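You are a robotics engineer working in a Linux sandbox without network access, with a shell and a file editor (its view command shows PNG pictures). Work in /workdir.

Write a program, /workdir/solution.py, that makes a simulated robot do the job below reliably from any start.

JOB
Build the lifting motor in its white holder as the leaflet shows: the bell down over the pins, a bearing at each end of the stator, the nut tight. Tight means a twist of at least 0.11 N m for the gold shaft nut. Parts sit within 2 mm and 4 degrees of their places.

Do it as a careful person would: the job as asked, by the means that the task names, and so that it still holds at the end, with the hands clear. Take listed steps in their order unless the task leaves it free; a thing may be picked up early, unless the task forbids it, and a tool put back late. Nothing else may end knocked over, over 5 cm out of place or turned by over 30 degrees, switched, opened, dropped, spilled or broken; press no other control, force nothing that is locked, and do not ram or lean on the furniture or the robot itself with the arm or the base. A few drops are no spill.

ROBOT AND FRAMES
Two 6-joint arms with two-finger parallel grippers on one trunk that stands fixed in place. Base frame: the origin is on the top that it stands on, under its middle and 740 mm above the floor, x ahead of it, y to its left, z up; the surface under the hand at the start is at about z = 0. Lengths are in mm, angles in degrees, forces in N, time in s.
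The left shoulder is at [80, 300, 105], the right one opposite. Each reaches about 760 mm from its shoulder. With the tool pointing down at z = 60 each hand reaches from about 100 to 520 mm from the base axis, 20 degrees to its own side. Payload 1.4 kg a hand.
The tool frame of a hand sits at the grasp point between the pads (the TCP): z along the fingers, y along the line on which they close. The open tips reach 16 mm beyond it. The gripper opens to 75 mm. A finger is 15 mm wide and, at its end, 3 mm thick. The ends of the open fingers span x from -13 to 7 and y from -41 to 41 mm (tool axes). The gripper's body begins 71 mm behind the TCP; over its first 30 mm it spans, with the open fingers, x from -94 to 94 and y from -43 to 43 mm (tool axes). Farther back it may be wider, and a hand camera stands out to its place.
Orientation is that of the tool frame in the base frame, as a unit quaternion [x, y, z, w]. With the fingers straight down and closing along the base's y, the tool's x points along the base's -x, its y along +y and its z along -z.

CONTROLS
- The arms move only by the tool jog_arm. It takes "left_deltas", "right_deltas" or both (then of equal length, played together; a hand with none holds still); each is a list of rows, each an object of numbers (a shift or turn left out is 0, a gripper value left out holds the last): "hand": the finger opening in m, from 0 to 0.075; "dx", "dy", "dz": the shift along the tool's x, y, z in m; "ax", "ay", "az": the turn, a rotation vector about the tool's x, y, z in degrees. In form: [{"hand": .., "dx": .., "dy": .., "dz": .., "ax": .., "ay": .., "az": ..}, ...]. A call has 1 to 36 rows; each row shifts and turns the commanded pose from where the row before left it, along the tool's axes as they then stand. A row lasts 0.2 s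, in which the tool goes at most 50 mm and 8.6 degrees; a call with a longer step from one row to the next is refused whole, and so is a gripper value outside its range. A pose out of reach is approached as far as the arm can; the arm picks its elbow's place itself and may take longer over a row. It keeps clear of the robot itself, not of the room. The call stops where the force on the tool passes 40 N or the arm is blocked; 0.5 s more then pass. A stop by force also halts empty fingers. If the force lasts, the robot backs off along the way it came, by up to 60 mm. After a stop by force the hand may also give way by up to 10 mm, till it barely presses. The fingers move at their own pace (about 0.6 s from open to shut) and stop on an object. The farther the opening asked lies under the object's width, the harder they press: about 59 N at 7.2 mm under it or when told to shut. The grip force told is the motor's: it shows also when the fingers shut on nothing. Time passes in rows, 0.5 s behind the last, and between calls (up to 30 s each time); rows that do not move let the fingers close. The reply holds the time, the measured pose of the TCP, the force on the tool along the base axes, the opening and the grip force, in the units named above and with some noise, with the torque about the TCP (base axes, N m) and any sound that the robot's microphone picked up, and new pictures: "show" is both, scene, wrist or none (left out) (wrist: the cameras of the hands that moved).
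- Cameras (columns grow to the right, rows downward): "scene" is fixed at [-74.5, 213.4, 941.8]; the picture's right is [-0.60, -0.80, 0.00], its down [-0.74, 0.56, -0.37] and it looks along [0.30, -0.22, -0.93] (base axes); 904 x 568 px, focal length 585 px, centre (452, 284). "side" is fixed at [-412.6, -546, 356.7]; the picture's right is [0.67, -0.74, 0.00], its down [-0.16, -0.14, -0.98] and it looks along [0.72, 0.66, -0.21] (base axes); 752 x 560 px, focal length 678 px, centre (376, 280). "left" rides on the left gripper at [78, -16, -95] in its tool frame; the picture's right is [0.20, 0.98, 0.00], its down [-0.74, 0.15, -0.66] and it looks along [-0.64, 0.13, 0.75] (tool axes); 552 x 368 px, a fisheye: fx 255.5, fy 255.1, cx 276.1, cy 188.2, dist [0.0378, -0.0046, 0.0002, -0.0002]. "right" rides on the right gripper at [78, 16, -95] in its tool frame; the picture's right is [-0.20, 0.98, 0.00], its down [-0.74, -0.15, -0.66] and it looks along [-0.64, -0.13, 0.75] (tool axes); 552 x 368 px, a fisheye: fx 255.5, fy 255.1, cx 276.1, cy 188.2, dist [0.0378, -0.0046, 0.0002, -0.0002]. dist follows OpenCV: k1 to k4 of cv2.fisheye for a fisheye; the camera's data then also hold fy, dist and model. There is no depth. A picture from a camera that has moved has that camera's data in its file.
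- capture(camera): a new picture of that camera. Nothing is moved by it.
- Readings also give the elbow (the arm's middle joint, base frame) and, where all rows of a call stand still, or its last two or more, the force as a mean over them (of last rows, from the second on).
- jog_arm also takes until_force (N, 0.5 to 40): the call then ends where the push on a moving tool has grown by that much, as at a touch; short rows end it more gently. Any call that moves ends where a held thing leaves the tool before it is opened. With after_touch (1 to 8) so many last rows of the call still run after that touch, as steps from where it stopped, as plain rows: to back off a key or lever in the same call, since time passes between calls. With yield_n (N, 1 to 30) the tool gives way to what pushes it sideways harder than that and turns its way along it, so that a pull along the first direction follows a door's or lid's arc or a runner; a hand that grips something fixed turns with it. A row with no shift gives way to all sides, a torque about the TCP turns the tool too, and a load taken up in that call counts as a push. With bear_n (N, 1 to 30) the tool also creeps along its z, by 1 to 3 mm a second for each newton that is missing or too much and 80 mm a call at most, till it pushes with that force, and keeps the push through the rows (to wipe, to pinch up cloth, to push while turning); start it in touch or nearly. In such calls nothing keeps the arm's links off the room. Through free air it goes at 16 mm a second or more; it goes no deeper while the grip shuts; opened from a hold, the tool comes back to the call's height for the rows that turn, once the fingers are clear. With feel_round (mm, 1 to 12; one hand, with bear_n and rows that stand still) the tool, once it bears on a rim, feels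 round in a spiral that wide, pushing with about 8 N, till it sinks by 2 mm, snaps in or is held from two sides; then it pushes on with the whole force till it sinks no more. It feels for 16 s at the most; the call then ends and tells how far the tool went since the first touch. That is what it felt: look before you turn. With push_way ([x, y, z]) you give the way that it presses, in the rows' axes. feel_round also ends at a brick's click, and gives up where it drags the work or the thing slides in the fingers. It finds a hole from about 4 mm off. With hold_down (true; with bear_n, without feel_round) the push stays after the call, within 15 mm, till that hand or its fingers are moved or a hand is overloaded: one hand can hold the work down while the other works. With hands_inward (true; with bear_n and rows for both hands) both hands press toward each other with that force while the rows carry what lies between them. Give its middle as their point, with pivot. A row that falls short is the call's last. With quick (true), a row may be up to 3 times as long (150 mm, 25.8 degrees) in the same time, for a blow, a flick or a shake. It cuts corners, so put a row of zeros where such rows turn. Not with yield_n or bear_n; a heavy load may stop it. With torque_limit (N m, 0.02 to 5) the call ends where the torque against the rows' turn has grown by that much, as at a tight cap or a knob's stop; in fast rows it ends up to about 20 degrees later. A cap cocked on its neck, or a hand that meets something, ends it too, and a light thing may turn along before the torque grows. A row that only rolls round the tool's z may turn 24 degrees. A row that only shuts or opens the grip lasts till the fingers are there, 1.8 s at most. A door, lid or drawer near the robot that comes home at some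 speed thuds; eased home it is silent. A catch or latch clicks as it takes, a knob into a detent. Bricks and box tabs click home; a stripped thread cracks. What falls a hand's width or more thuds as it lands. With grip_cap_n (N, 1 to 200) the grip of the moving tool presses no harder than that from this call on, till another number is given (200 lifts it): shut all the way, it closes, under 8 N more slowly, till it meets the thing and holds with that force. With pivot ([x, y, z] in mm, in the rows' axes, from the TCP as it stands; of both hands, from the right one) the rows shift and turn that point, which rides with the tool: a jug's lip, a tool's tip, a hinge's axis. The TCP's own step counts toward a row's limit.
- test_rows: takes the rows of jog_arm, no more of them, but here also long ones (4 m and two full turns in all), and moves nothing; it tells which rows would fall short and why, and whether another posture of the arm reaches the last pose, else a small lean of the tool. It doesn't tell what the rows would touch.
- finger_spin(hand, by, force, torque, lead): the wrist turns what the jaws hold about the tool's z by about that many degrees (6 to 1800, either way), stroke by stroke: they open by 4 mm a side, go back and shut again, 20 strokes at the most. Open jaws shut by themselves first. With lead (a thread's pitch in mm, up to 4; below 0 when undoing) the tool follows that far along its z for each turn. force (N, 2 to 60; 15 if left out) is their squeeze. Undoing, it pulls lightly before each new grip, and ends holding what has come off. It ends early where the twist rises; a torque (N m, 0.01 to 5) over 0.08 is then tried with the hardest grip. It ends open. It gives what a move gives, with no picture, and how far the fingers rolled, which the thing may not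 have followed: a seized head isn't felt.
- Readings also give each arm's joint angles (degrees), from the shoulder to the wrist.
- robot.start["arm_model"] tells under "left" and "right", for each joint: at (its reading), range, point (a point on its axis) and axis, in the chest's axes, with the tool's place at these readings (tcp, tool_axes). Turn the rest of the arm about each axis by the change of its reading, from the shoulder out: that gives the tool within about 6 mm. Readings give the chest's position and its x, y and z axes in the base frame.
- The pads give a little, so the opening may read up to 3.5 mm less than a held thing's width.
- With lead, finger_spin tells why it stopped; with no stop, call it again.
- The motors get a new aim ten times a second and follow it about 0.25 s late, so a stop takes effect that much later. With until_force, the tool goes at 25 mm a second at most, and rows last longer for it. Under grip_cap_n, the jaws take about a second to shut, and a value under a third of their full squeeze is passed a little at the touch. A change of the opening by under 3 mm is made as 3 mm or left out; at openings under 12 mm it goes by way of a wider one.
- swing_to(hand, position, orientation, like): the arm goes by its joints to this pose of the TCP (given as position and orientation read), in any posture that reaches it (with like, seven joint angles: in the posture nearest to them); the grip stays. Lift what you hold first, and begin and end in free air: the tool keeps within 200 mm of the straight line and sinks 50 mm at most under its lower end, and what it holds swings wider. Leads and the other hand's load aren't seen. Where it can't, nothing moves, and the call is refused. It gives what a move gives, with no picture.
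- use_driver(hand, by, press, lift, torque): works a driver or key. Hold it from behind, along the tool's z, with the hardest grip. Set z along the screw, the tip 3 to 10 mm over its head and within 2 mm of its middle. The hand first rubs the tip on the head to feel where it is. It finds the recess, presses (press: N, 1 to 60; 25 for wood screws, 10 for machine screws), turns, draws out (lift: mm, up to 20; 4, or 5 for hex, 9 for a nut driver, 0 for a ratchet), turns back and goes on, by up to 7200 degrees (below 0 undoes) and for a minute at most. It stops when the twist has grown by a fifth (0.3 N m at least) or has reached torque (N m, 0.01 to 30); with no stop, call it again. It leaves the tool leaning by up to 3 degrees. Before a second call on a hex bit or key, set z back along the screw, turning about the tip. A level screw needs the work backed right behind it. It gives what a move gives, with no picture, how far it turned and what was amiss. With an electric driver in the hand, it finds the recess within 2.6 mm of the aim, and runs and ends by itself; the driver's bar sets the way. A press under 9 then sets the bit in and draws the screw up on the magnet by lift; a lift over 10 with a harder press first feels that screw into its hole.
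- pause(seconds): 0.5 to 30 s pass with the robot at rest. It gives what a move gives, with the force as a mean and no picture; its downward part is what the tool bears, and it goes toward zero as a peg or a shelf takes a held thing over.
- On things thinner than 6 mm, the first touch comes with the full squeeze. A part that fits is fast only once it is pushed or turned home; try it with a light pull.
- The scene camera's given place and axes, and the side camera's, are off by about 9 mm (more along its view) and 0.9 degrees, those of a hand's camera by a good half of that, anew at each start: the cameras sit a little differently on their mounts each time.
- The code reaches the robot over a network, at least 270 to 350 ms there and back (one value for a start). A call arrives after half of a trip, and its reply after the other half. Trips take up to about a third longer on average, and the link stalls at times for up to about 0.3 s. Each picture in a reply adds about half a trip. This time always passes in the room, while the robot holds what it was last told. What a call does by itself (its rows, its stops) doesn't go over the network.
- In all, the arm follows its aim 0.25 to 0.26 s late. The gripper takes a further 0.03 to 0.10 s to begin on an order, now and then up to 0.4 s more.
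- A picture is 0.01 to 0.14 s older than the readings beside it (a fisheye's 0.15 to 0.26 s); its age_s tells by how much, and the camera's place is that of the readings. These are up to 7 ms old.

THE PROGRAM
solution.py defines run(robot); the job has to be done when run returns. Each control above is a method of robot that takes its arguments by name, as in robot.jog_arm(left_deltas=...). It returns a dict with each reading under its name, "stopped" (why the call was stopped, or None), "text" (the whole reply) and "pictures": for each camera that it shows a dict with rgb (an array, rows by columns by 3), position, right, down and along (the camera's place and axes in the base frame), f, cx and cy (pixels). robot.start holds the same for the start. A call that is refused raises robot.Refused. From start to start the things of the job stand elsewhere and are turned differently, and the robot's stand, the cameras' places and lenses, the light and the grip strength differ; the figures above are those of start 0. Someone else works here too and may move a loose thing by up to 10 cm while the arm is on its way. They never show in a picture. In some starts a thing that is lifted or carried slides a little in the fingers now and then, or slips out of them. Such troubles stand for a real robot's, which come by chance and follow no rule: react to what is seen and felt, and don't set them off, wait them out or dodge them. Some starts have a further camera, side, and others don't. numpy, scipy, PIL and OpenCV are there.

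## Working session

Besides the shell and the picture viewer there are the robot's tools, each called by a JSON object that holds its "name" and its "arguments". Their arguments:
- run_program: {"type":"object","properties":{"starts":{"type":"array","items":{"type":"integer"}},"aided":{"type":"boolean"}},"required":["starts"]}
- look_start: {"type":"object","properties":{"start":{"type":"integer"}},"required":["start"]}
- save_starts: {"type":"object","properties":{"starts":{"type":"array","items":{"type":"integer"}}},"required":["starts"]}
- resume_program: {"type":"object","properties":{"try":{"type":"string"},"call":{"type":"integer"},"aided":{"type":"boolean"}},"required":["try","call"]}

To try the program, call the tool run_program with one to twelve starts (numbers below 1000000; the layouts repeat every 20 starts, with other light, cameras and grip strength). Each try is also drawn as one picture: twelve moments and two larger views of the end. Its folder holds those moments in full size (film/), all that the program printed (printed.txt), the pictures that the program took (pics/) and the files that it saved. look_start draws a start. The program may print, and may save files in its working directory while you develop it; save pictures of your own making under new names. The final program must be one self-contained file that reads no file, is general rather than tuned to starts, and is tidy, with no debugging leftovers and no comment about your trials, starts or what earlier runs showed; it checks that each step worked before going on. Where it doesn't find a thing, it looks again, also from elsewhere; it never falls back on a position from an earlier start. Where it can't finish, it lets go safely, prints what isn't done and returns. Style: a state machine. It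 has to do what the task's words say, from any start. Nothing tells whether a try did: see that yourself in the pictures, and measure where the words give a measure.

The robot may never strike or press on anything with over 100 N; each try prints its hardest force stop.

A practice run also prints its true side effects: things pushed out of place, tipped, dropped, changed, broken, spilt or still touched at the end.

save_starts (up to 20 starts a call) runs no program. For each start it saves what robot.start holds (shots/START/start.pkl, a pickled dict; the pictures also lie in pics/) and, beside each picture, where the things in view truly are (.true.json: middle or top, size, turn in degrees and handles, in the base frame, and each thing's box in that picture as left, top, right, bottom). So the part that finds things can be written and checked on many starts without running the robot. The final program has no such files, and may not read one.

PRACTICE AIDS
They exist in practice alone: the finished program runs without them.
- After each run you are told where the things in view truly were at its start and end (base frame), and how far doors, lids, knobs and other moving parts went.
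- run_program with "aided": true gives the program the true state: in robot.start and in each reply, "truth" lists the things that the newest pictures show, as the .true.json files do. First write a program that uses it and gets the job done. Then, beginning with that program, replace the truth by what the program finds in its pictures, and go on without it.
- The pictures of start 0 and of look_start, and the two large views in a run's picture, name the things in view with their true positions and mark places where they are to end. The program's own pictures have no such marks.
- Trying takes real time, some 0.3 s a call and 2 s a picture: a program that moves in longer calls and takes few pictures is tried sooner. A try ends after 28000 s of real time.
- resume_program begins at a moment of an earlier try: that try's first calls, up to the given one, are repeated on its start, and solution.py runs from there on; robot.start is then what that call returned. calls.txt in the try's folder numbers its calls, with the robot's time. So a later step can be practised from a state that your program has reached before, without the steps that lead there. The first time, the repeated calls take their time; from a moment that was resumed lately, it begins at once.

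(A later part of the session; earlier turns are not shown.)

View /workdir/pics/a.png

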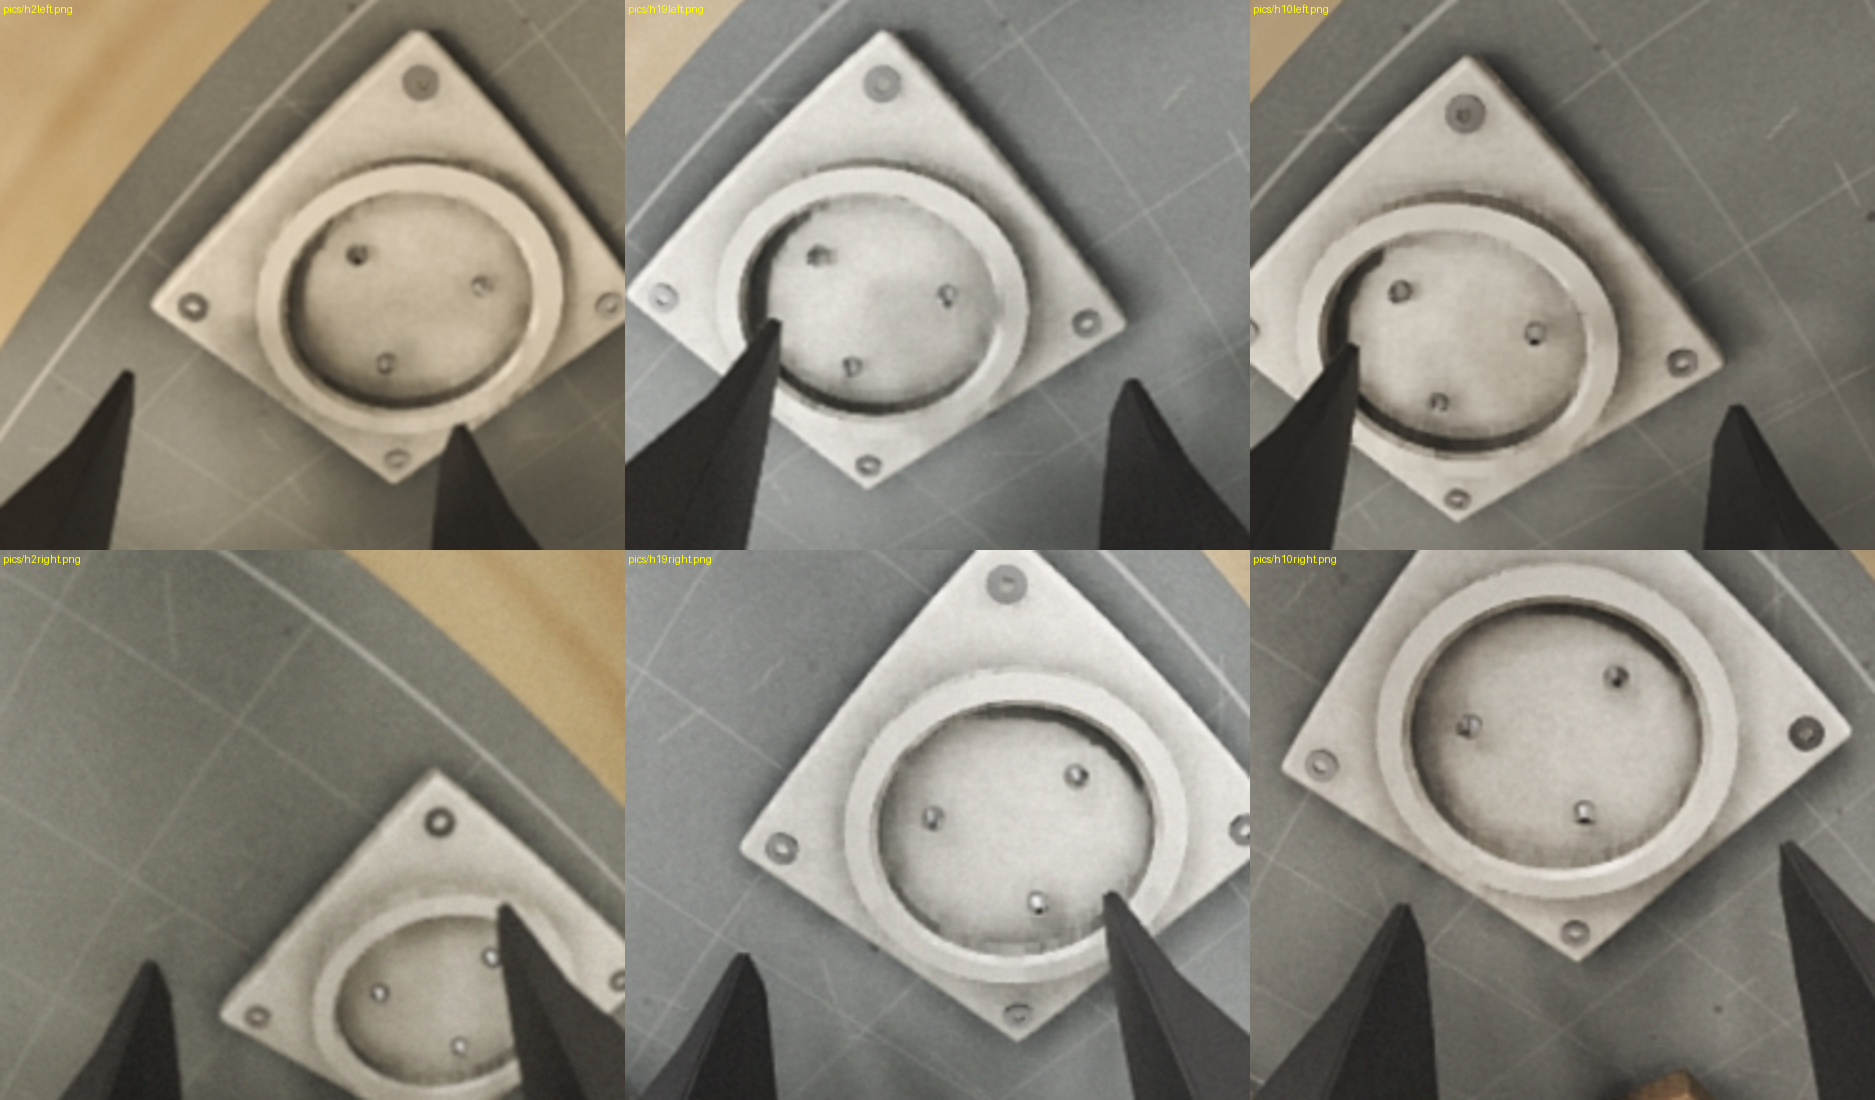

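```bash
cd /workdir; cat > vis0.py <<'E'
import numpy as np, cv2, pickle, json
from scipy.spatial.transform import Rotation as Rot
from scipy import ndimage as ndi
np.set_printoptions(precision=2,suppress=True,linewidth=200)
class Cam:
    def __init__(s,p):
        s.rgb=p['rgb'];s.t=np.array(p['position'],float)
        R=np.column_stack([p['right'],p['down'],p['along']]);u,_,v=np.linalg.svd(R);s.R=u@v
        s.f=np.array([p['f'],p.get('fy',p['f'])]);s.c=np.array([p['cx'],p['cy']]);s.k=p.get('dist')
    def pc(s,X):
        if s.k is None: return X[...,:2]/np.maximum(X[...,2:],1e-3)*s.f+s.c-0.5
        r=np.hypot(X[...,0],X[...,1])+1e-12;th=np.arctan2(r,X[...,2]);t2=th*th;k=s.k
        d=th*(1+t2*(k[0]+t2*(k[1]+t2*(k[2]+t2*k[3]))))
        return X[...,:2]*(d/r)[...,None]*s.f+s.c-0.5
    def proj(s,X): return s.pc((np.asarray(X,float)-s.t)@s.R)
    def rayc(s,uv):
        x=(np.asarray(uv,float)+0.5-s.c)/s.f
        if s.k is None:
            v=np.concatenate([x,np.ones_like(x[...,:1])],-1);return v/np.linalg.norm(v,axis=-1,keepdims=True)
        d=np.linalg.norm(x,axis=-1)+1e-12;th=d.copy();k=s.k
        for _ in range(8):
            t2=th*th;th=d/(1+t2*(k[0]+t2*(k[1]+t2*(k[2]+t2*k[3]))))
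        return np.concatenate([x*(np.sin(th)/d)[...,None],np.cos(th)[...,None]],-1)
    def hit(s,uv,z):
        r=s.rayc(uv)@s.R.T;return s.t+r*((z-s.t[2])/r[...,2:])
    def top(s,x0,x1,y0,y1,z,res,img=None):
        X,Y=np.meshgrid(np.arange(x1,x0,-res),np.arange(y1,y0,-res),indexing='ij')
        uv=s.proj(np.stack([X,Y,np.full_like(X,z,float)],-1)).astype(np.float32)
        return cv2.remap(s.rgb if img is None else img,uv[...,0],uv[...,1],cv2.INTER_CUBIC)
def save(n,a): cv2.imwrite('pics/'+n,np.ascontiguousarray(a[...,::-1]) if a.ndim==3 else a)
E
python3 - <<'E'
from vis0 import *
from scipy.optimize import least_squares
ims=[]
for s in (7,11,15,19):
    d=pickle.load(open(f'shots/{s}/start.pkl','rb'));c=Cam(d['pictures']['scene'])
    t=json.load(open(f'shots/{s}/pics/000_scene.true.json'))
    sc=[x for x in t['things'] if x['name']=='spring clamp'][0]['centre'];ox,oy=sc[0]-531,sc[1]-439
    T=[x for x in t['things'] if 'box' in x and x['name'] in('red motor bell','ball bearing','wound stator','gold shaft nut','silver thumb nut')]
    X=np.array([x['centre'] for x in T]);uv=np.array([[(x['box'][0]+x['box'][2])/2,(x['box'][1]+x['box'][3])/2] for x in T])
    R0,t0=c.R.copy(),c.t.copy()
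    def f(v):
        c.R=Rot.from_rotvec(np.radians(v[:3])).as_matrix()@R0;c.t=t0+v[3:]
        return np.r_[(c.proj(X)-uv).ravel()/0.6,v[:3]/0.6,v[3:]/6]
    r=least_squares(f,np.zeros(6));print(s,ox,oy,r.x,np.abs(r.fun).max());f(r.x)
    a=c.top(ox+130,ox+490,oy-350,oy+310,0,0.75);ims.append(a)
save('a.png',np.vstack([np.hstack(ims[:2]),np.hstack(ims[2:])]))
E
```

```text
7 50.0 -50.0 [-0.24 -0.21  0.14  4.94  4.6  -1.38] 2.8203491975754487
11 50.0 -50.0 [  0.56   0.5    0.31  -7.79 -12.04 -14.08] 2.347048661140924
15 0.0 100.0 [-1.08  0.18 -0.22  4.12 -4.09  2.15] 2.1729886014855992
19 50.0 50.0 [  0.16   1.15   0.85  -2.01 -15.36  -3.62] 3.191647427971702
```

View /workdir/pics/a.png

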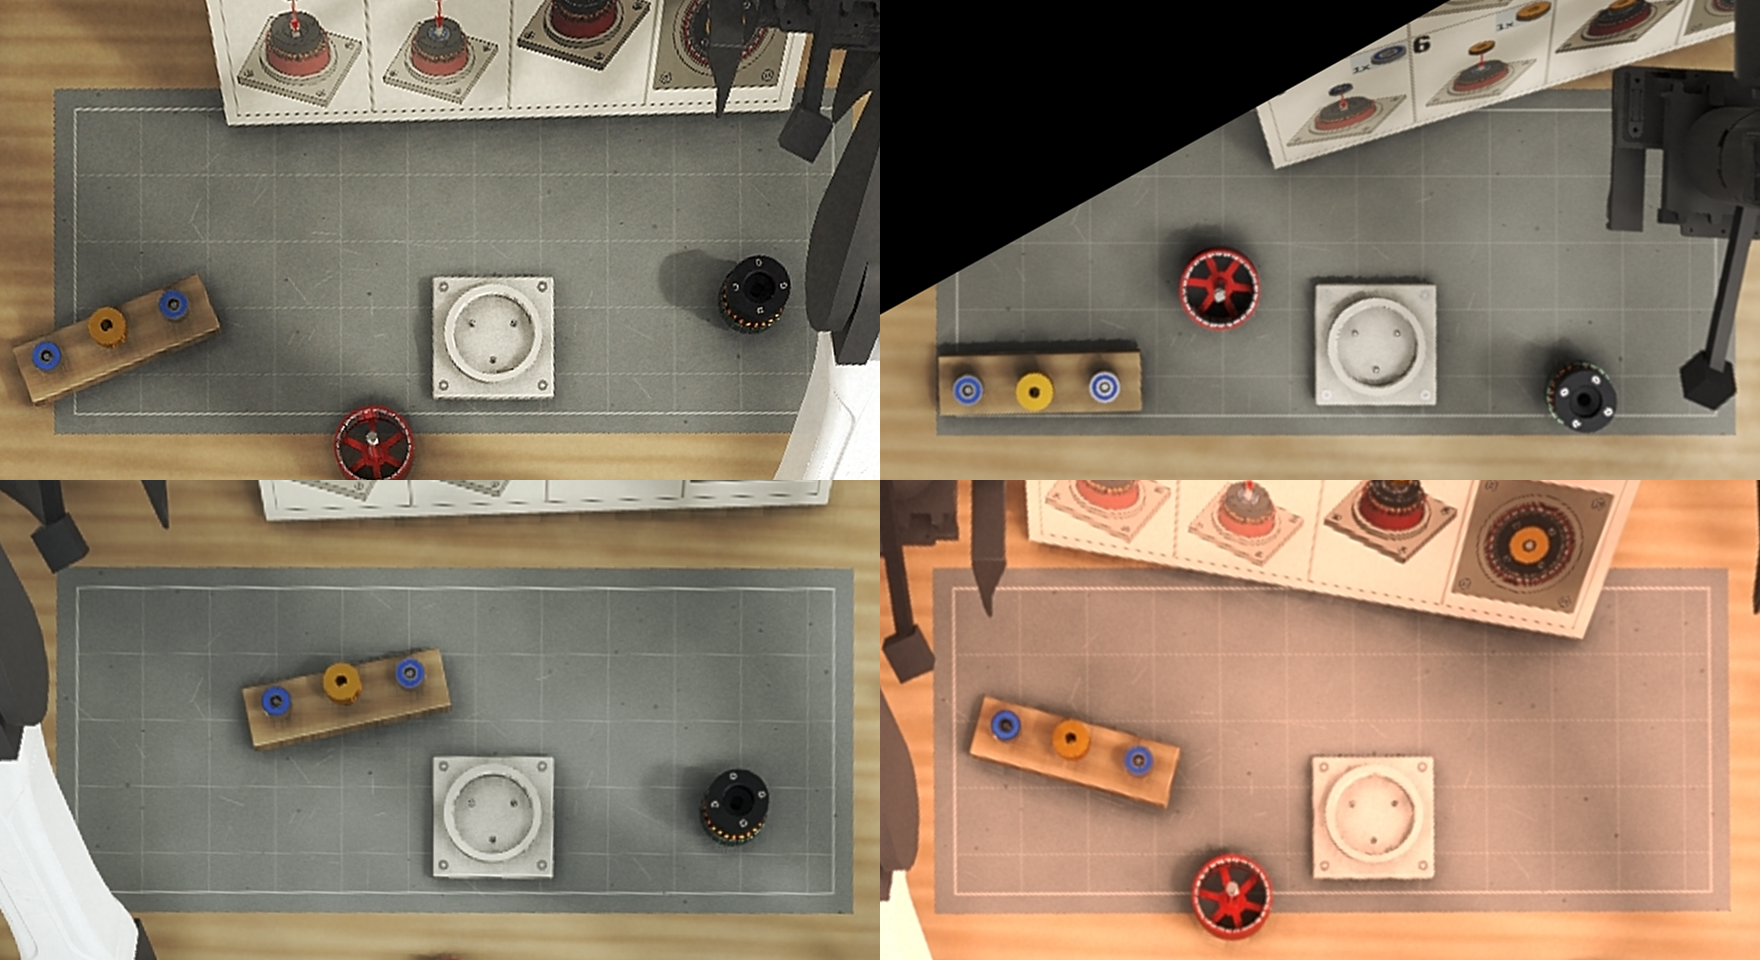

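```bash
cd /workdir; cat > trk0.py <<'E'
from vis0 import *
from scipy.optimize import least_squares
LX=[-55,-25,25,75,125,175.];LY=[-255.]+[-235.+50*k for k in range(12)]
def mat_samples(step=10):
    P=[];T=[];I=[]
    for i,x in enumerate(LX):
        for y in np.arange(-250,311,step): P.append([x,y,0]);T.append([0,1,0]);I.append(i)
    for i,y in enumerate(LY):
        for x in np.arange(-50,171,step): P.append([x,y,0]);T.append([1,0,0]);I.append(6+i)
    P,T,I=np.array(P,float),np.array(T,float),np.array(I)
    k=np.abs(P[:,:2]).max(1)>50
    return P[k],T[k],I[k]
MP,MT,MI=mat_samples()
def profiles(img,uv,tan,w,half):
    n=np.stack([-tan[:,1],tan[:,0]],1);s=np.arange(-w,w+.01,.5);a=np.linspace(-1,1,7)
    g=uv[:,None,None]+n[:,None,None]*s[None,:,None,None]+tan[:,None,None]*(a[None,None,:,None]*half[:,None,None,None])
    g=g.astype(np.float32).reshape(len(uv),-1,2)
    return cv2.remap(img,g[...,0],g[...,1],cv2.INTER_CUBIC,borderMode=cv2.BORDER_REPLICATE).reshape(len(uv),len(s),7).mean(2),s,n
def peak(r,s):
    k=np.clip(r.argmax(1),1,r.shape[1]-2);i=np.arange(len(r));a,b,c=r[i,k-1],r[i,k],r[i,k+1]
    return s[k]+np.clip(.5*(a-c)/np.minimum(a-2*b+c,-1e-9),-1,1)*.5,b
def ridges(c,img,O,w):
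    P=MP+O;uv=c.proj(P);tan=c.proj(P+MT)-uv;L=np.linalg.norm(tan,axis=1);tan/=L[:,None]
    ok=(uv[:,0]>6)&(uv[:,0]<546)&(uv[:,1]>6)&(uv[:,1]<362)&(np.linalg.norm(P-c.t,axis=1)<450)
    idx=np.flatnonzero(ok);uv,tan,L=uv[ok],tan[ok],L[ok]
    p,s,n=profiles(img,uv,tan,w+3,np.clip(L*5,2,9))
    d=5
    r=p[:,d:-d]-(p[:,:-2*d]+p[:,2*d:])/2;as_=np.abs(p[:,:-2*d]-p[:,2*d:])
    off,v=peak(r,s[d:-d]);k=r.argmax(1);a=as_[np.arange(len(r)),k]
    good=(v>0.012)&(a<v*1.2+.01)&(np.abs(off)<w)&(p[np.arange(len(r)),k]>np.log(45))
    return idx[good],(uv+n*off[:,None])[good],n[good],v[good]
def moved(R0,t0,v): return R0@Rot.from_rotvec(np.radians(v[:3])).as_matrix(),t0+v[3:6]
def track(c,O,ws=(10,6,3,2,2)):
    img=np.log(c.rgb.astype(np.float32).mean(2)+8)
    for w in ws:
        idx,m,n,v=ridges(c,img,O,w);R0,t0=c.R,c.t
        def f(x):
            c.R,c.t=moved(R0,t0,x);return ((c.proj(MP[idx]+O)-m)*n).sum(1)
        r=least_squares(f,np.zeros(6),loss='cauchy',f_scale=max(.2,w/8));e=f(r.x)
    return idx,m,n,e
def holder_tpl(res):
    g=np.arange(-70,70.1,res);X,Y=np.meshgrid(g,g);t=((np.abs(X)<45)&(np.abs(Y)<45)).astype(np.float32)
    return cv2.GaussianBlur(t,(0,0),1)
def find_holder(c,O,rng=60):
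    res=2;g=c.rgb.min(2).astype(np.float32);g=np.maximum(g,np.percentile(g,45))
    a=c.top(O[0]-70-rng,O[0]+70+rng,O[1]-70-rng,O[1]+70+rng,8,res,g)
    m=cv2.matchTemplate(a,holder_tpl(res),cv2.TM_CCOEFF_NORMED);_,v,_,(j,i)=cv2.minMaxLoc(m)
    return np.array([O[0]+rng-i*res,O[1]+rng-j*res,0]),v
def ridge_map(c):
    g=np.log(c.rgb.astype(np.float32).mean(2)+8);g=cv2.GaussianBlur(g,(0,0),.8)
    th=g-cv2.morphologyEx(g,cv2.MORPH_OPEN,np.ones((5,5),np.uint8))
    return np.clip(th,0,.08)
def coarse(c,O,piv,rng):
    rm=ridge_map(c);R0,t0=c.R.copy(),c.t.copy();P=MP+O
    mean=np.zeros(6);sig=np.array([2.5,2.5,2.5,2,2,5.])
    for b in (5,4,3,2.5,2,1.5,1.2,1):
        m=cv2.GaussianBlur(rm,(0,0),b)-cv2.GaussianBlur(rm,(0,0),3*b)
        V=mean+rng.normal(size=(400,6))*sig;V[0]=mean
        Q=Rot.from_rotvec(np.radians(V[:,:3])).as_matrix();R=Q@R0;t=piv+Q@(t0-piv)+V[:,3:]
        uv=c.pc((P[None]-t[:,None])@R).astype(np.float32)
        sc=cv2.remap(m,uv[...,0],uv[...,1],cv2.INTER_LINEAR).sum(1)
        o=np.argsort(-sc)[:20];mean=V[o[:8]].mean(0);sig=V[o].std(0)*.7+sig*.25
    Q=Rot.from_rotvec(np.radians(mean[:3])).as_matrix();c.R=Q@R0;c.t=piv+Q@(t0-piv)+mean[3:]
ORG={2:(300,-10),19:(300,-10),10:(300,-10)}
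if __name__=='__main__':
    rng=np.random.default_rng(0);out=[];ims=[]
    for s in (2,19,10):
        O=np.array(ORG[s]+(0,),float)
        for t,r in pickle.load(open(f'runs/003_start{s}/e2.pkl','rb')):
            if t[0]!='v':continue
            h,p=list(r['pictures'].items())[0];c=Cam(p);c0=Cam(p)
            H,v=find_holder(c,O);c.t+=O-H
            best=None;R1,t1=c.R.copy(),c.t.copy()
            for k in range(3):
                c.R,c.t=R1.copy(),t1.copy();coarse(c,O,O+[0,0,8],rng);idx,m,n,e=track(c,O);ni=(np.abs(e)<.5).sum()
                if best is None or ni>best[0]: best=(ni,c.R,c.t,idx,m,n,e)
                if ni>.75*len(e): break
            ni,c.R,c.t,idx,m,n,e=best
            d=np.degrees(Rot.from_matrix(c.R@c0.R.T).as_rotvec())
            out.append(dict(s=s,t=t,h=h,R=c.R,p=c.t,idx=idx,m=m,n=n,e=e,r={k:v for k,v in r.items() if k not in('truth',)},O=O))
            if int(t[1:])<6: print(s,h,t,'%.2f'%v,ni,len(e),'%.2f'%np.median(np.abs(e)),d,c.t-c0.t)
    pickle.dump(out,open('trk.pkl','wb'))
    print([int(100*(np.abs(o['e'])<.5).mean()) for o in out])
E
time python3 trk0.py
```

```text
2 left v0 0.64 225 251 0.12 [-0.09 -0.3  -1.84] [12.98 12.45  1.88]
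2 left v1 0.67 254 270 0.11 [-0.11 -0.29 -1.85] [13.03 11.66  2.06]
2 left v2 0.70 289 300 0.10 [-0.09 -0.36 -1.86] [12.88 11.2   2.15]
2 left v3 0.61 272 294 0.10 [ 0.07 -0.32 -1.84] [16.32 10.43  1.44]
2 left v4 0.63 246 268 0.09 [ 0.24 -1.05 -2.22] [13.34 12.75 -0.45]
2 left v5 0.64 265 277 0.09 [ 0.54 -0.94 -2.04] [10.82 13.23 -2.04]
2 right v0 0.65 298 332 0.13 [-2.15  2.53 -0.39] [ 23.45 -11.1    3.77]
2 right v1 0.72 323 356 0.14 [-2.15  2.53 -0.34] [ 23.29 -10.53   3.19]
2 right v2 0.81 348 392 0.14 [-2.16  2.46 -0.11] [21.88 -9.29  3.4 ]
2 right v3 0.68 184 251 0.20 [-2.73  1.69 -0.43] [21.15 -8.23  2.32]
2 right v4 0.71 199 265 0.18 [-2.76  1.49 -0.37] [20.96 -8.    1.71]
2 right v5 0.69 305 342 0.13 [-1.65  3.1  -0.01] [ 21.42 -10.07   3.  ]
19 left v0 0.57 250 277 0.12 [ 0.02 -0.62 -1.07] [16.89  1.13  0.82]
19 left v1 0.62 285 315 0.12 [-0.   -0.59 -1.14] [16.42  0.64  0.7 ]
19 left v2 0.63 283 312 0.12 [-0.01 -0.63 -1.26] [15.66  0.1   0.49]
19 left v3 0.64 256 286 0.12 [ 0.12 -0.43 -1.07] [15.65  0.29  1.15]
19 left v4 0.65 354 373 0.13 [ 0.36 -0.93 -1.43] [14.56  1.81  1.56]
19 left v5 0.67 258 263 0.10 [-0.14 -0.41 -1.02] [14.13  0.71  2.03]
19 right v0 0.61 290 328 0.13 [-3.23  0.04  1.42] [22.69 -0.6  -4.47]
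19 right v1 0.64 299 342 0.13 [-3.24  0.02  1.49] [22.25  0.02 -4.62]
19 right v2 0.65 339 370 0.10 [-3.04 -0.23  1.43] [21.23 -0.23 -4.55]
19 right v3 0.67 253 294 0.11 [-3.04  0.65  1.68] [20.18  1.8  -2.31]
19 right v4 0.72 361 402 0.15 [-3.23  0.2   1.53] [22.34  0.16 -7.08]
19 right v5 0.78 373 421 0.15 [-3.52 -0.19  1.39] [21.3   0.9  -7.62]
10 left v0 0.61 243 262 0.12 [-0.1  -1.29 -0.19] [ 18.2    0.6  -10.68]
10 left v1 0.68 259 270 0.10 [-0.15 -1.27 -0.2 ] [ 18.24   0.33 -10.8 ]
10 left v2 0.71 288 307 0.10 [-0.16 -1.29 -0.21] [ 17.65   0.33 -10.98]
10 left v3 0.60 273 282 0.09 [-0.04 -1.32 -0.03] [19.38 -2.56 -7.1 ]
10 left v4 0.80 378 404 0.16 [ 0.06 -0.7  -0.17] [18.44  1.54 -7.53]
10 left v5 0.67 391 424 0.12 [ 0.05 -0.94 -0.52] [ 16.05   2.75 -10.16]
10 right v0 0.59 239 274 0.10 [ 0.88 -3.76  0.47] [21.66 10.67 -8.15]
10 right v1 0.58 266 299 0.12 [ 0.84 -3.74  0.49] [20.47 10.72 -8.45]
10 right v2 0.54 291 324 0.11 [ 0.88 -3.82  0.48] [20.91 12.01 -8.04]
10 right v3 0.65 213 240 0.11 [ 1.86 -3.29  0.2 ] [14.11 20.13 -2.3 ]
10 right v4 0.64 273 292 0.11 [ 1.73 -3.31  0.78] [15.01 19.4  -3.51]
10 right v5 0.79 362 399 0.16 [ 0.14 -4.01  0.87] [20.94  4.56 -7.18]
[89, 94, 96, 92, 91, 95, 94, 91, 94, 97, 92, 93, 95, 94, 93, 94, 95, 96, 94, 94, 91, 93, 89, 90, 88, 73, 75, 89, 86, 87, 90, 83, 80, 87, 89, 80, 88, 67, 88, 85, 81, 86, 88, 59, 90, 90, 90, 89, 94, 98, 81, 89, 93, 95, 45, 91, 88, 86, 86, 88, 90, 90, 87, 84, 96, 93, 88, 87, 91, 86, 89, 88, 89, 91, 86, 89, 86, 87, 87, 89, 93, 73, 89, 86, 93, 85, 79, 76, 92, 95, 93, 96, 93, 92, 91, 98, 94, 93, 97, 94, 90, 95, 96, 95, 98, 96, 94, 92, 98, 96, 87, 88, 89, 88, 93, 90, 87, 88, 91, 92, 89, 91, 84, 93, 86, 88, 95, 85, 91, 94, 89, 86]
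real	0m38.657s
user	0m31.853s
sys	0m7.364s
```

```bash
cd /workdir; cat > ba.py <<'E'
from trk0 import *
D=pickle.load(open('trk.pkl','rb'));D=[o for o in D if (np.abs(o['e'])<.5).mean()>.8]
g=np.zeros(len(LX)+len(LY)+2)
NW=np.stack([MT[:,1],MT[:,0],MT[:,2]],1)
for it in range(4):
    A=[];b=[]
    for o in D:
        c=Cam(o['r']['pictures'][o['h']]);c0=c.c.copy();idx=o['idx']
        def f(x):
            c.R,c.t=moved(o['R'],o['p'],x);gg=x[6:];c.c=c0+gg[-2:]
            return ((c.proj(MP[idx]+o['O']+NW[idx]*gg[MI[idx]][:,None])-o['m'])*o['n']).sum(1)
        x=np.r_[np.zeros(6),g];e=f(x);J=np.stack([(f(x+np.eye(len(x))[k]*1e-3)-e)/1e-3 for k in range(len(x))],1)
        w=1/np.sqrt(1+(e/.2)**2);J*=w[:,None];e=e*w
        Jp,Jg=J[:,:6],J[:,6:];Pi=np.linalg.pinv(Jp);A.append(Jg-Jp@(Pi@Jg));b.append(e-Jp@(Pi@e));o['Pi']=(Pi@Jg,Pi@e)
    A=np.vstack(A);b=np.concatenate(b)
    dg=-np.linalg.solve(A.T@A+np.eye(len(g))*.5,A.T@b+.5*g);g+=dg
    for o in D: o['R'],o['p']=moved(o['R'],o['p'],-(o['Pi'][0]@dg+o['Pi'][1]))
    print(np.std(b),g)
print(np.array(LX)+g[:6],np.array(LY)+g[6:-2])
E
python3 ba.py
```

```text
0.12000183477618387 [ 0.25 -0.04 -0.01 -0.01  0.02 -0.15  0.24 -0.09  0.08 -0.09 -0.12  0.   -0.15 -0.1   0.05 -0.06 -0.04  0.25  0.05  0.08  0.27]
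0.1076629127209561 [ 0.32 -0.04 -0.01 -0.02  0.02 -0.19  0.31 -0.12  0.11 -0.13 -0.17 -0.   -0.21 -0.14  0.07 -0.09 -0.05  0.32  0.06  0.08  0.34]
0.1060818992402987 [ 0.34 -0.04 -0.01 -0.03  0.01 -0.21  0.33 -0.14  0.12 -0.15 -0.19 -0.   -0.23 -0.16  0.08 -0.1  -0.05  0.35  0.06  0.09  0.37]
0.10580683956579767 [ 0.34 -0.04 -0.01 -0.03  0.01 -0.22  0.33 -0.15  0.13 -0.15 -0.2  -0.   -0.24 -0.16  0.09 -0.1  -0.05  0.36  0.06  0.1   0.38]
[-54.66 -25.04  24.99  74.97 125.01 174.78] [-254.67 -235.15 -184.87 -135.15  -85.2   -35.     14.76   64.84  115.09  164.9   214.95  265.36  315.06]
```

```bash
cd /workdir; sed -i 's/s.c-0.5/s.c/g; s/(np.asarray(uv,float)+0.5-s.c)/(np.asarray(uv,float)-s.c)/; s/s.c=np.array(\[p\[.cx.\],p\[.cy.\]\]);/s.c=np.array([p["cx"]-.4,p["cy"]-.15]);/' vis0.py
sed -i 's/^LX=.*/LX=[-54.7,-25,25,75,125,174.8];LY=[-254.7,-235.1,-184.9,-135.1,-85.2,-35,14.8,64.8,115.1,164.9,215,265.3,315.1]/; s/^ORG=.*/ORG={2:(280,-10),19:(280,-10),10:(280,-10)}/' trk0.py; python3 trk0.py | tail -1 | cut -c1-200
cat > kin.py <<'E'
from trk0 import *
D=pickle.load(open('trk.pkl','rb'))
def axes(am,q):
    R=np.eye(3);t=np.array([0,0,105.]);A=[];P=[]
    for j in (0,1,3,4,5,6):
        a=np.array(am['axis'][j]);p=np.array(am['point'][j]);A.append(R@a);P.append(R@p+t)
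        Q=Rot.from_rotvec(a/np.linalg.norm(a)*np.radians(q[j]-am['at'][j])).as_matrix();t=t+R@(p-Q@p);R=R@Q
    return np.array(A),np.array(P),R@np.array(am['tcp'])+t
for s in (2,19,10):
    st=pickle.load(open(f'shots/{s}/start.pkl','rb'))
    for h in ('left','right'):
        E=[o for o in D if o['s']==s and o['h']==h];am=st['arm_model'][h]
        prev=None
        for o in E:
            q=np.array(o['r'][h+'_joint angles']);o['q']=q;o['A'],o['P'],tcp=axes(am,q);o['c']=Cam(o['r']['pictures'][h]);o['fk']=tcp-o['r'][h+'_position']
            o['dir']=np.zeros(6) if prev is None else np.clip((q-prev)[[0,1,3,4,5,6]],-1,1);prev=q
            A,P=o['A'],o['P'];tcp=np.array(o['r'][h+'_position']);g=np.array([0,0,-9.81e-3])
            M=[((P[1]+P[2])/2,1.5,1),((P[2]+P[3])/2,1.0,2),((P[3]+P[4])/2,.45,3),(P[5],.4,4),(P[5]*.6+tcp*.4,.7,5)]
            o['tau']=np.array([sum(m*np.cross(x-P[j],g)@A[j] for x,m,k in M if k>=j) for j in range(6)])
        E=[o for o in E if (np.abs(o['e'])<.5).mean()>.72]
        def res(x,mode):
            out=[]
            for o in E:
                dq=x[:6]+(x[12:18]*o['tau'] if mode>0 else 0)+(x[18:24]*o['dir'] if mode>1 else 0)+(x[24:30]*np.radians(o['q'][[0,1,3,4,5,6]]-E[0]['q'][[0,1,3,4,5,6]]) if mode>2 else 0)
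                R=o['c'].R@Rot.from_rotvec(np.radians(x[6:9])).as_matrix();t=o['c'].t+o['c'].R@x[9:12]
                for j in range(5,-1,-1):
                    Q=Rot.from_rotvec(o['A'][j]*np.radians(dq[j])).as_matrix();R=Q@R;t=o['P'][j]+Q@(t-o['P'][j])
                t=t+x[30:33]
                out.append(np.r_[np.degrees(Rot.from_matrix(o['R']@R.T).as_rotvec()),o['p']-t])
            return np.array(out)
        print(s,h,len(E),'fk',np.abs([o['fk'] for o in E]).max(0))
        for mode in range(4):
            pr=np.r_[[3]*6,[.5]*3,[4]*3,[1]*6,[1]*6,[1]*6,[5,5,5]]
            r=least_squares(lambda x:np.r_[(res(x,mode)/[.1,.1,.1,.4,.4,.4]).ravel(),x/pr],np.zeros(33),loss='soft_l1')
            x=r.x;print('  ',mode,res(x,mode).std(0),'off',x[:6],'mnt',x[6:12],'base',x[30:])
            if mode: print('        ',x[12:12+6*mode])
E
python3 kin.py
```

```text
[92, 95, 97, 93, 94, 96, 95, 91, 96, 98, 94, 93, 97, 96, 96, 95, 95, 96, 96, 96, 93, 94, 88, 91, 89, 73, 78, 91, 87, 89, 92, 83, 83, 88, 91, 81, 91, 66, 90, 85, 82, 86, 90, 71, 93, 93, 93, 90, 95, 99,
2 left 22 fk [0.41 0.37 0.51]
   0 [0.15 0.15 0.19 0.51 0.68 0.8 ] off [-0.41  0.07  0.84 -1.87 -0.16 -2.39] mnt [  0.59   0.35   0.25   3.47  -2.91 -14.32] base [-9.64 -1.79  0.37]
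   1 [0.13 0.13 0.19 0.48 0.67 0.8 ] off [-0.48 -0.24 -1.34 -1.8  -0.13 -2.46] mnt [  0.73   0.35   0.25   3.35  -4.6  -12.52] base [-9.99 -1.95  2.07]
         [-0.    0.03  0.4   0.2   1.05  0.24]
   2 [0.12 0.11 0.11 0.46 0.46 0.67] off [-0.4  -0.21 -0.5  -1.69 -0.22 -2.41] mnt [  0.69   0.43   0.28   3.33  -3.33 -13.54] base [-10.01  -0.97   0.47]
         [ 0.    0.05  0.18  0.15  0.34  0.03 -0.12 -0.1   0.01 -0.03 -0.06 -0.07]
   3 [0.12 0.11 0.1  0.46 0.46 0.68] off [-0.38 -0.71 -0.02 -1.57 -0.21 -2.4 ] mnt [  0.64   0.42   0.26   3.38  -3.68 -13.71] base [-9.55 -1.54  0.03]
         [-0.    0.09  0.09  0.25 -0.08  0.06 -0.13 -0.1   0.01 -0.03 -0.06 -0.07  0.29 -0.28  0.01  0.03 -0.51 -0.14]
2 right 20 fk [0.51 0.5  0.46]
   0 [0.13 0.1  0.16 0.66 0.42 0.47] off [-0.31  0.15  0.85  2.71 -0.16 -0.18] mnt [-0.43  0.31  0.41 -2.24 -1.51 -7.05] base [ 9.86  2.47 -4.8 ]
   1 [0.11 0.07 0.15 0.6  0.41 0.32] off [-0.38 -0.26  1.89  2.83 -0.23 -0.24] mnt [-0.37  0.24  0.33 -2.17 -3.61 -4.95] base [10.3   3.26 -2.75]
         [ 0.    0.03 -0.21  0.95  0.93  0.39]
   2 [0.11 0.06 0.08 0.49 0.27 0.35] off [-0.37  0.01  0.94  3.09 -0.2  -0.27] mnt [-0.39  0.27  0.35 -2.14 -2.67 -5.49] base [ 9.35  2.39 -4.62]
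         [-0.    0.02 -0.11  0.72  0.6  -0.05 -0.16 -0.    0.01 -0.01 -0.05 -0.01]
   3 [0.11 0.05 0.08 0.51 0.24 0.33] off [-0.37  0.18  1.    2.98 -0.22 -0.27] mnt [-0.39  0.25  0.34 -2.15 -2.5  -5.45] base [ 9.55  2.61 -4.29]
         [-0.   -0.01 -0.08  0.73  0.67 -0.04 -0.18 -0.    0.01 -0.01 -0.05 -0.03  0.22  0.21 -0.14 -0.08  0.21  0.08]
19 left 21 fk [0.58 0.44 0.38]
   0 [0.11 0.07 0.19 0.63 0.34 0.5 ] off [-0.11  0.08  0.58 -0.65  0.55 -1.14] mnt [-0.36 -0.15  0.02 -3.08  5.13 -3.23] base [-6.31  1.51 -1.43]
   1 [0.1  0.04 0.18 0.53 0.33 0.41] off [-0.13 -0.68  1.59 -0.37  0.44 -1.15] mnt [-0.3  -0.07  0.1  -3.13  3.95 -2.29] base [-5.26  0.39 -2.09]
         [-0.    0.05 -0.2   0.53  1.36 -0.02]
   2 [0.1  0.03 0.09 0.47 0.21 0.4 ] off [-0.08 -0.08  0.53 -0.59  0.5  -1.19] mnt [-0.29 -0.11  0.05 -3.06  4.03 -1.81] base [-6.6   1.72 -0.11]
         [-0.    0.02 -0.02  0.23  1.11  0.04 -0.15  0.02  0.   -0.02 -0.01 -0.04]
   3 [0.1  0.04 0.1  0.41 0.23 0.4 ] off [-0.09 -0.09  0.6  -0.47  0.52 -1.19] mnt [-0.33 -0.12  0.03 -3.14  3.83 -1.57] base [-6.55  1.66 -0.28]
         [-0.    0.02 -0.06  0.37  0.7   0.07 -0.16  0.02 -0.01 -0.03 -0.01 -0.02  0.16  0.09  0.2   0.27 -0.4  -0.03]
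19 right 22 fk [0.47 0.36 0.51]
   0 [0.22 0.17 0.18 6.37 3.96 0.56] off [ 0.28  0.24  0.48  2.04  1.96 -1.19] mnt [-0.38  0.1  -0.11  3.76 -0.73  0.91] base [ 4.93  4.59 -4.72]
   1 [0.15 0.13 0.18 6.35 4.01 0.56] off [ 0.1   0.24 -2.15  2.26  1.93 -1.38] mnt [-0.26  0.06 -0.15  3.78 -2.67  2.63] base [ 4.04  5.21 -3.28]
         [0.   0.01 0.44 0.79 1.07 0.18]
   2 [0.15 0.11 0.13 6.33 4.05 0.55] off [ 0.06  0.27 -2.1   1.96  1.93 -1.39] mnt [-0.26  0.07 -0.15  3.71 -1.79  1.71] base [ 3.66  5.2  -3.08]
         [ 0.    0.01  0.47  0.73  0.37  0.3  -0.14 -0.01  0.01 -0.02 -0.09 -0.02]
   3 [0.15 0.11 0.12 6.31 4.03 0.54] off [ 0.05 -0.78 -1.7   2.46  1.94 -1.4 ] mnt [-0.25  0.06 -0.14  3.75 -1.82  1.69] base [ 4.11  5.73 -5.36]
         [-0.    0.1   0.34  0.49  0.43  0.35 -0.15 -0.02 -0.   -0.02 -0.09 -0.03  0.3  -0.57  0.04 -0.54  0.11  0.04]
10 left 22 fk [0.47 0.37 0.57]
   0 [0.1  0.08 0.17 0.45 0.45 0.51] off [-0.22 -0.02  0.18 -1.37  0.17 -0.7 ] mnt [ 0.12  0.73  0.38  2.13 -0.96  7.17] base [-10.95   1.41  -1.07]
   1 [0.09 0.06 0.17 0.41 0.41 0.46] off [-0.22 -0.53 -0.92 -1.07  0.15 -0.72] mnt [ 0.15  0.76  0.39  2.12 -1.99  8.22] base [-10.64   1.01  -1.3 ]
         [-0.    0.04  0.17  0.18  0.38  0.38]
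   2 [0.09 0.04 0.1  0.33 0.26 0.4 ] off [-0.2  -0.26 -0.69 -1.41  0.14 -0.76] mnt [ 0.16  0.78  0.39  2.05 -0.79  7.04] base [-11.28   1.78  -1.06]
         [ 0.    0.04  0.15  0.04  0.42  0.14 -0.14 -0.06 -0.06 -0.06 -0.01 -0.03]
   3 [0.09 0.04 0.1  0.3  0.27 0.4 ] off [-0.2  -0.99 -0.21 -1.42  0.14 -0.75] mnt [ 0.17  0.78  0.39  2.09 -0.77  6.85] base [-11.15   1.62  -1.26]
         [ 0.    0.11  0.06  0.16  0.42  0.27 -0.16 -0.06 -0.06 -0.06 -0.02 -0.03  0.2  -0.53  0.04  0.14  0.02 -0.07]
10 right 22 fk [0.33 0.54 0.49]
   0 [ 0.14  0.09  0.16  0.56 10.43  0.32] off [ 0.14  0.46  0.   -2.81  1.9  -0.66] mnt [-0.88 -0.35 -0.13 -4.2   9.74  5.13] base [-17.04   3.73  -2.61]
   1 [ 0.11  0.06  0.16  0.53 10.42  0.26] off [ 0.16 -0.08  0.45 -2.56  1.9  -0.65] mnt [-0.73 -0.38 -0.15 -4.21  8.9   5.89] base [-16.47   4.26  -3.36]
         [-0.    0.03 -0.12  0.42  1.46 -0.32]
   2 [ 0.08  0.05  0.1   0.41 10.37  0.25] off [ 0.25 -0.16 -0.21 -2.59  1.89 -0.57] mnt [-0.85 -0.36 -0.14 -4.17  7.9   7.49] base [-16.42   3.53  -0.87]
         [ 0.    0.06  0.02  0.27  0.49 -0.07 -0.12 -0.06  0.   -0.02 -0.09 -0.05]
   3 [ 0.07  0.05  0.1   0.39 10.39  0.25] off [ 0.25  0.08 -0.16 -2.76  1.88 -0.57] mnt [-0.85 -0.37 -0.15 -4.24  7.84  7.58] base [-16.33   3.75  -0.17]
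         [-0.    0.03  0.06  0.36  0.49 -0.05 -0.14 -0.06  0.01 -0.04 -0.08 -0.05  0.26  0.17 -0.13  0.13 -0.01  0.03]
```

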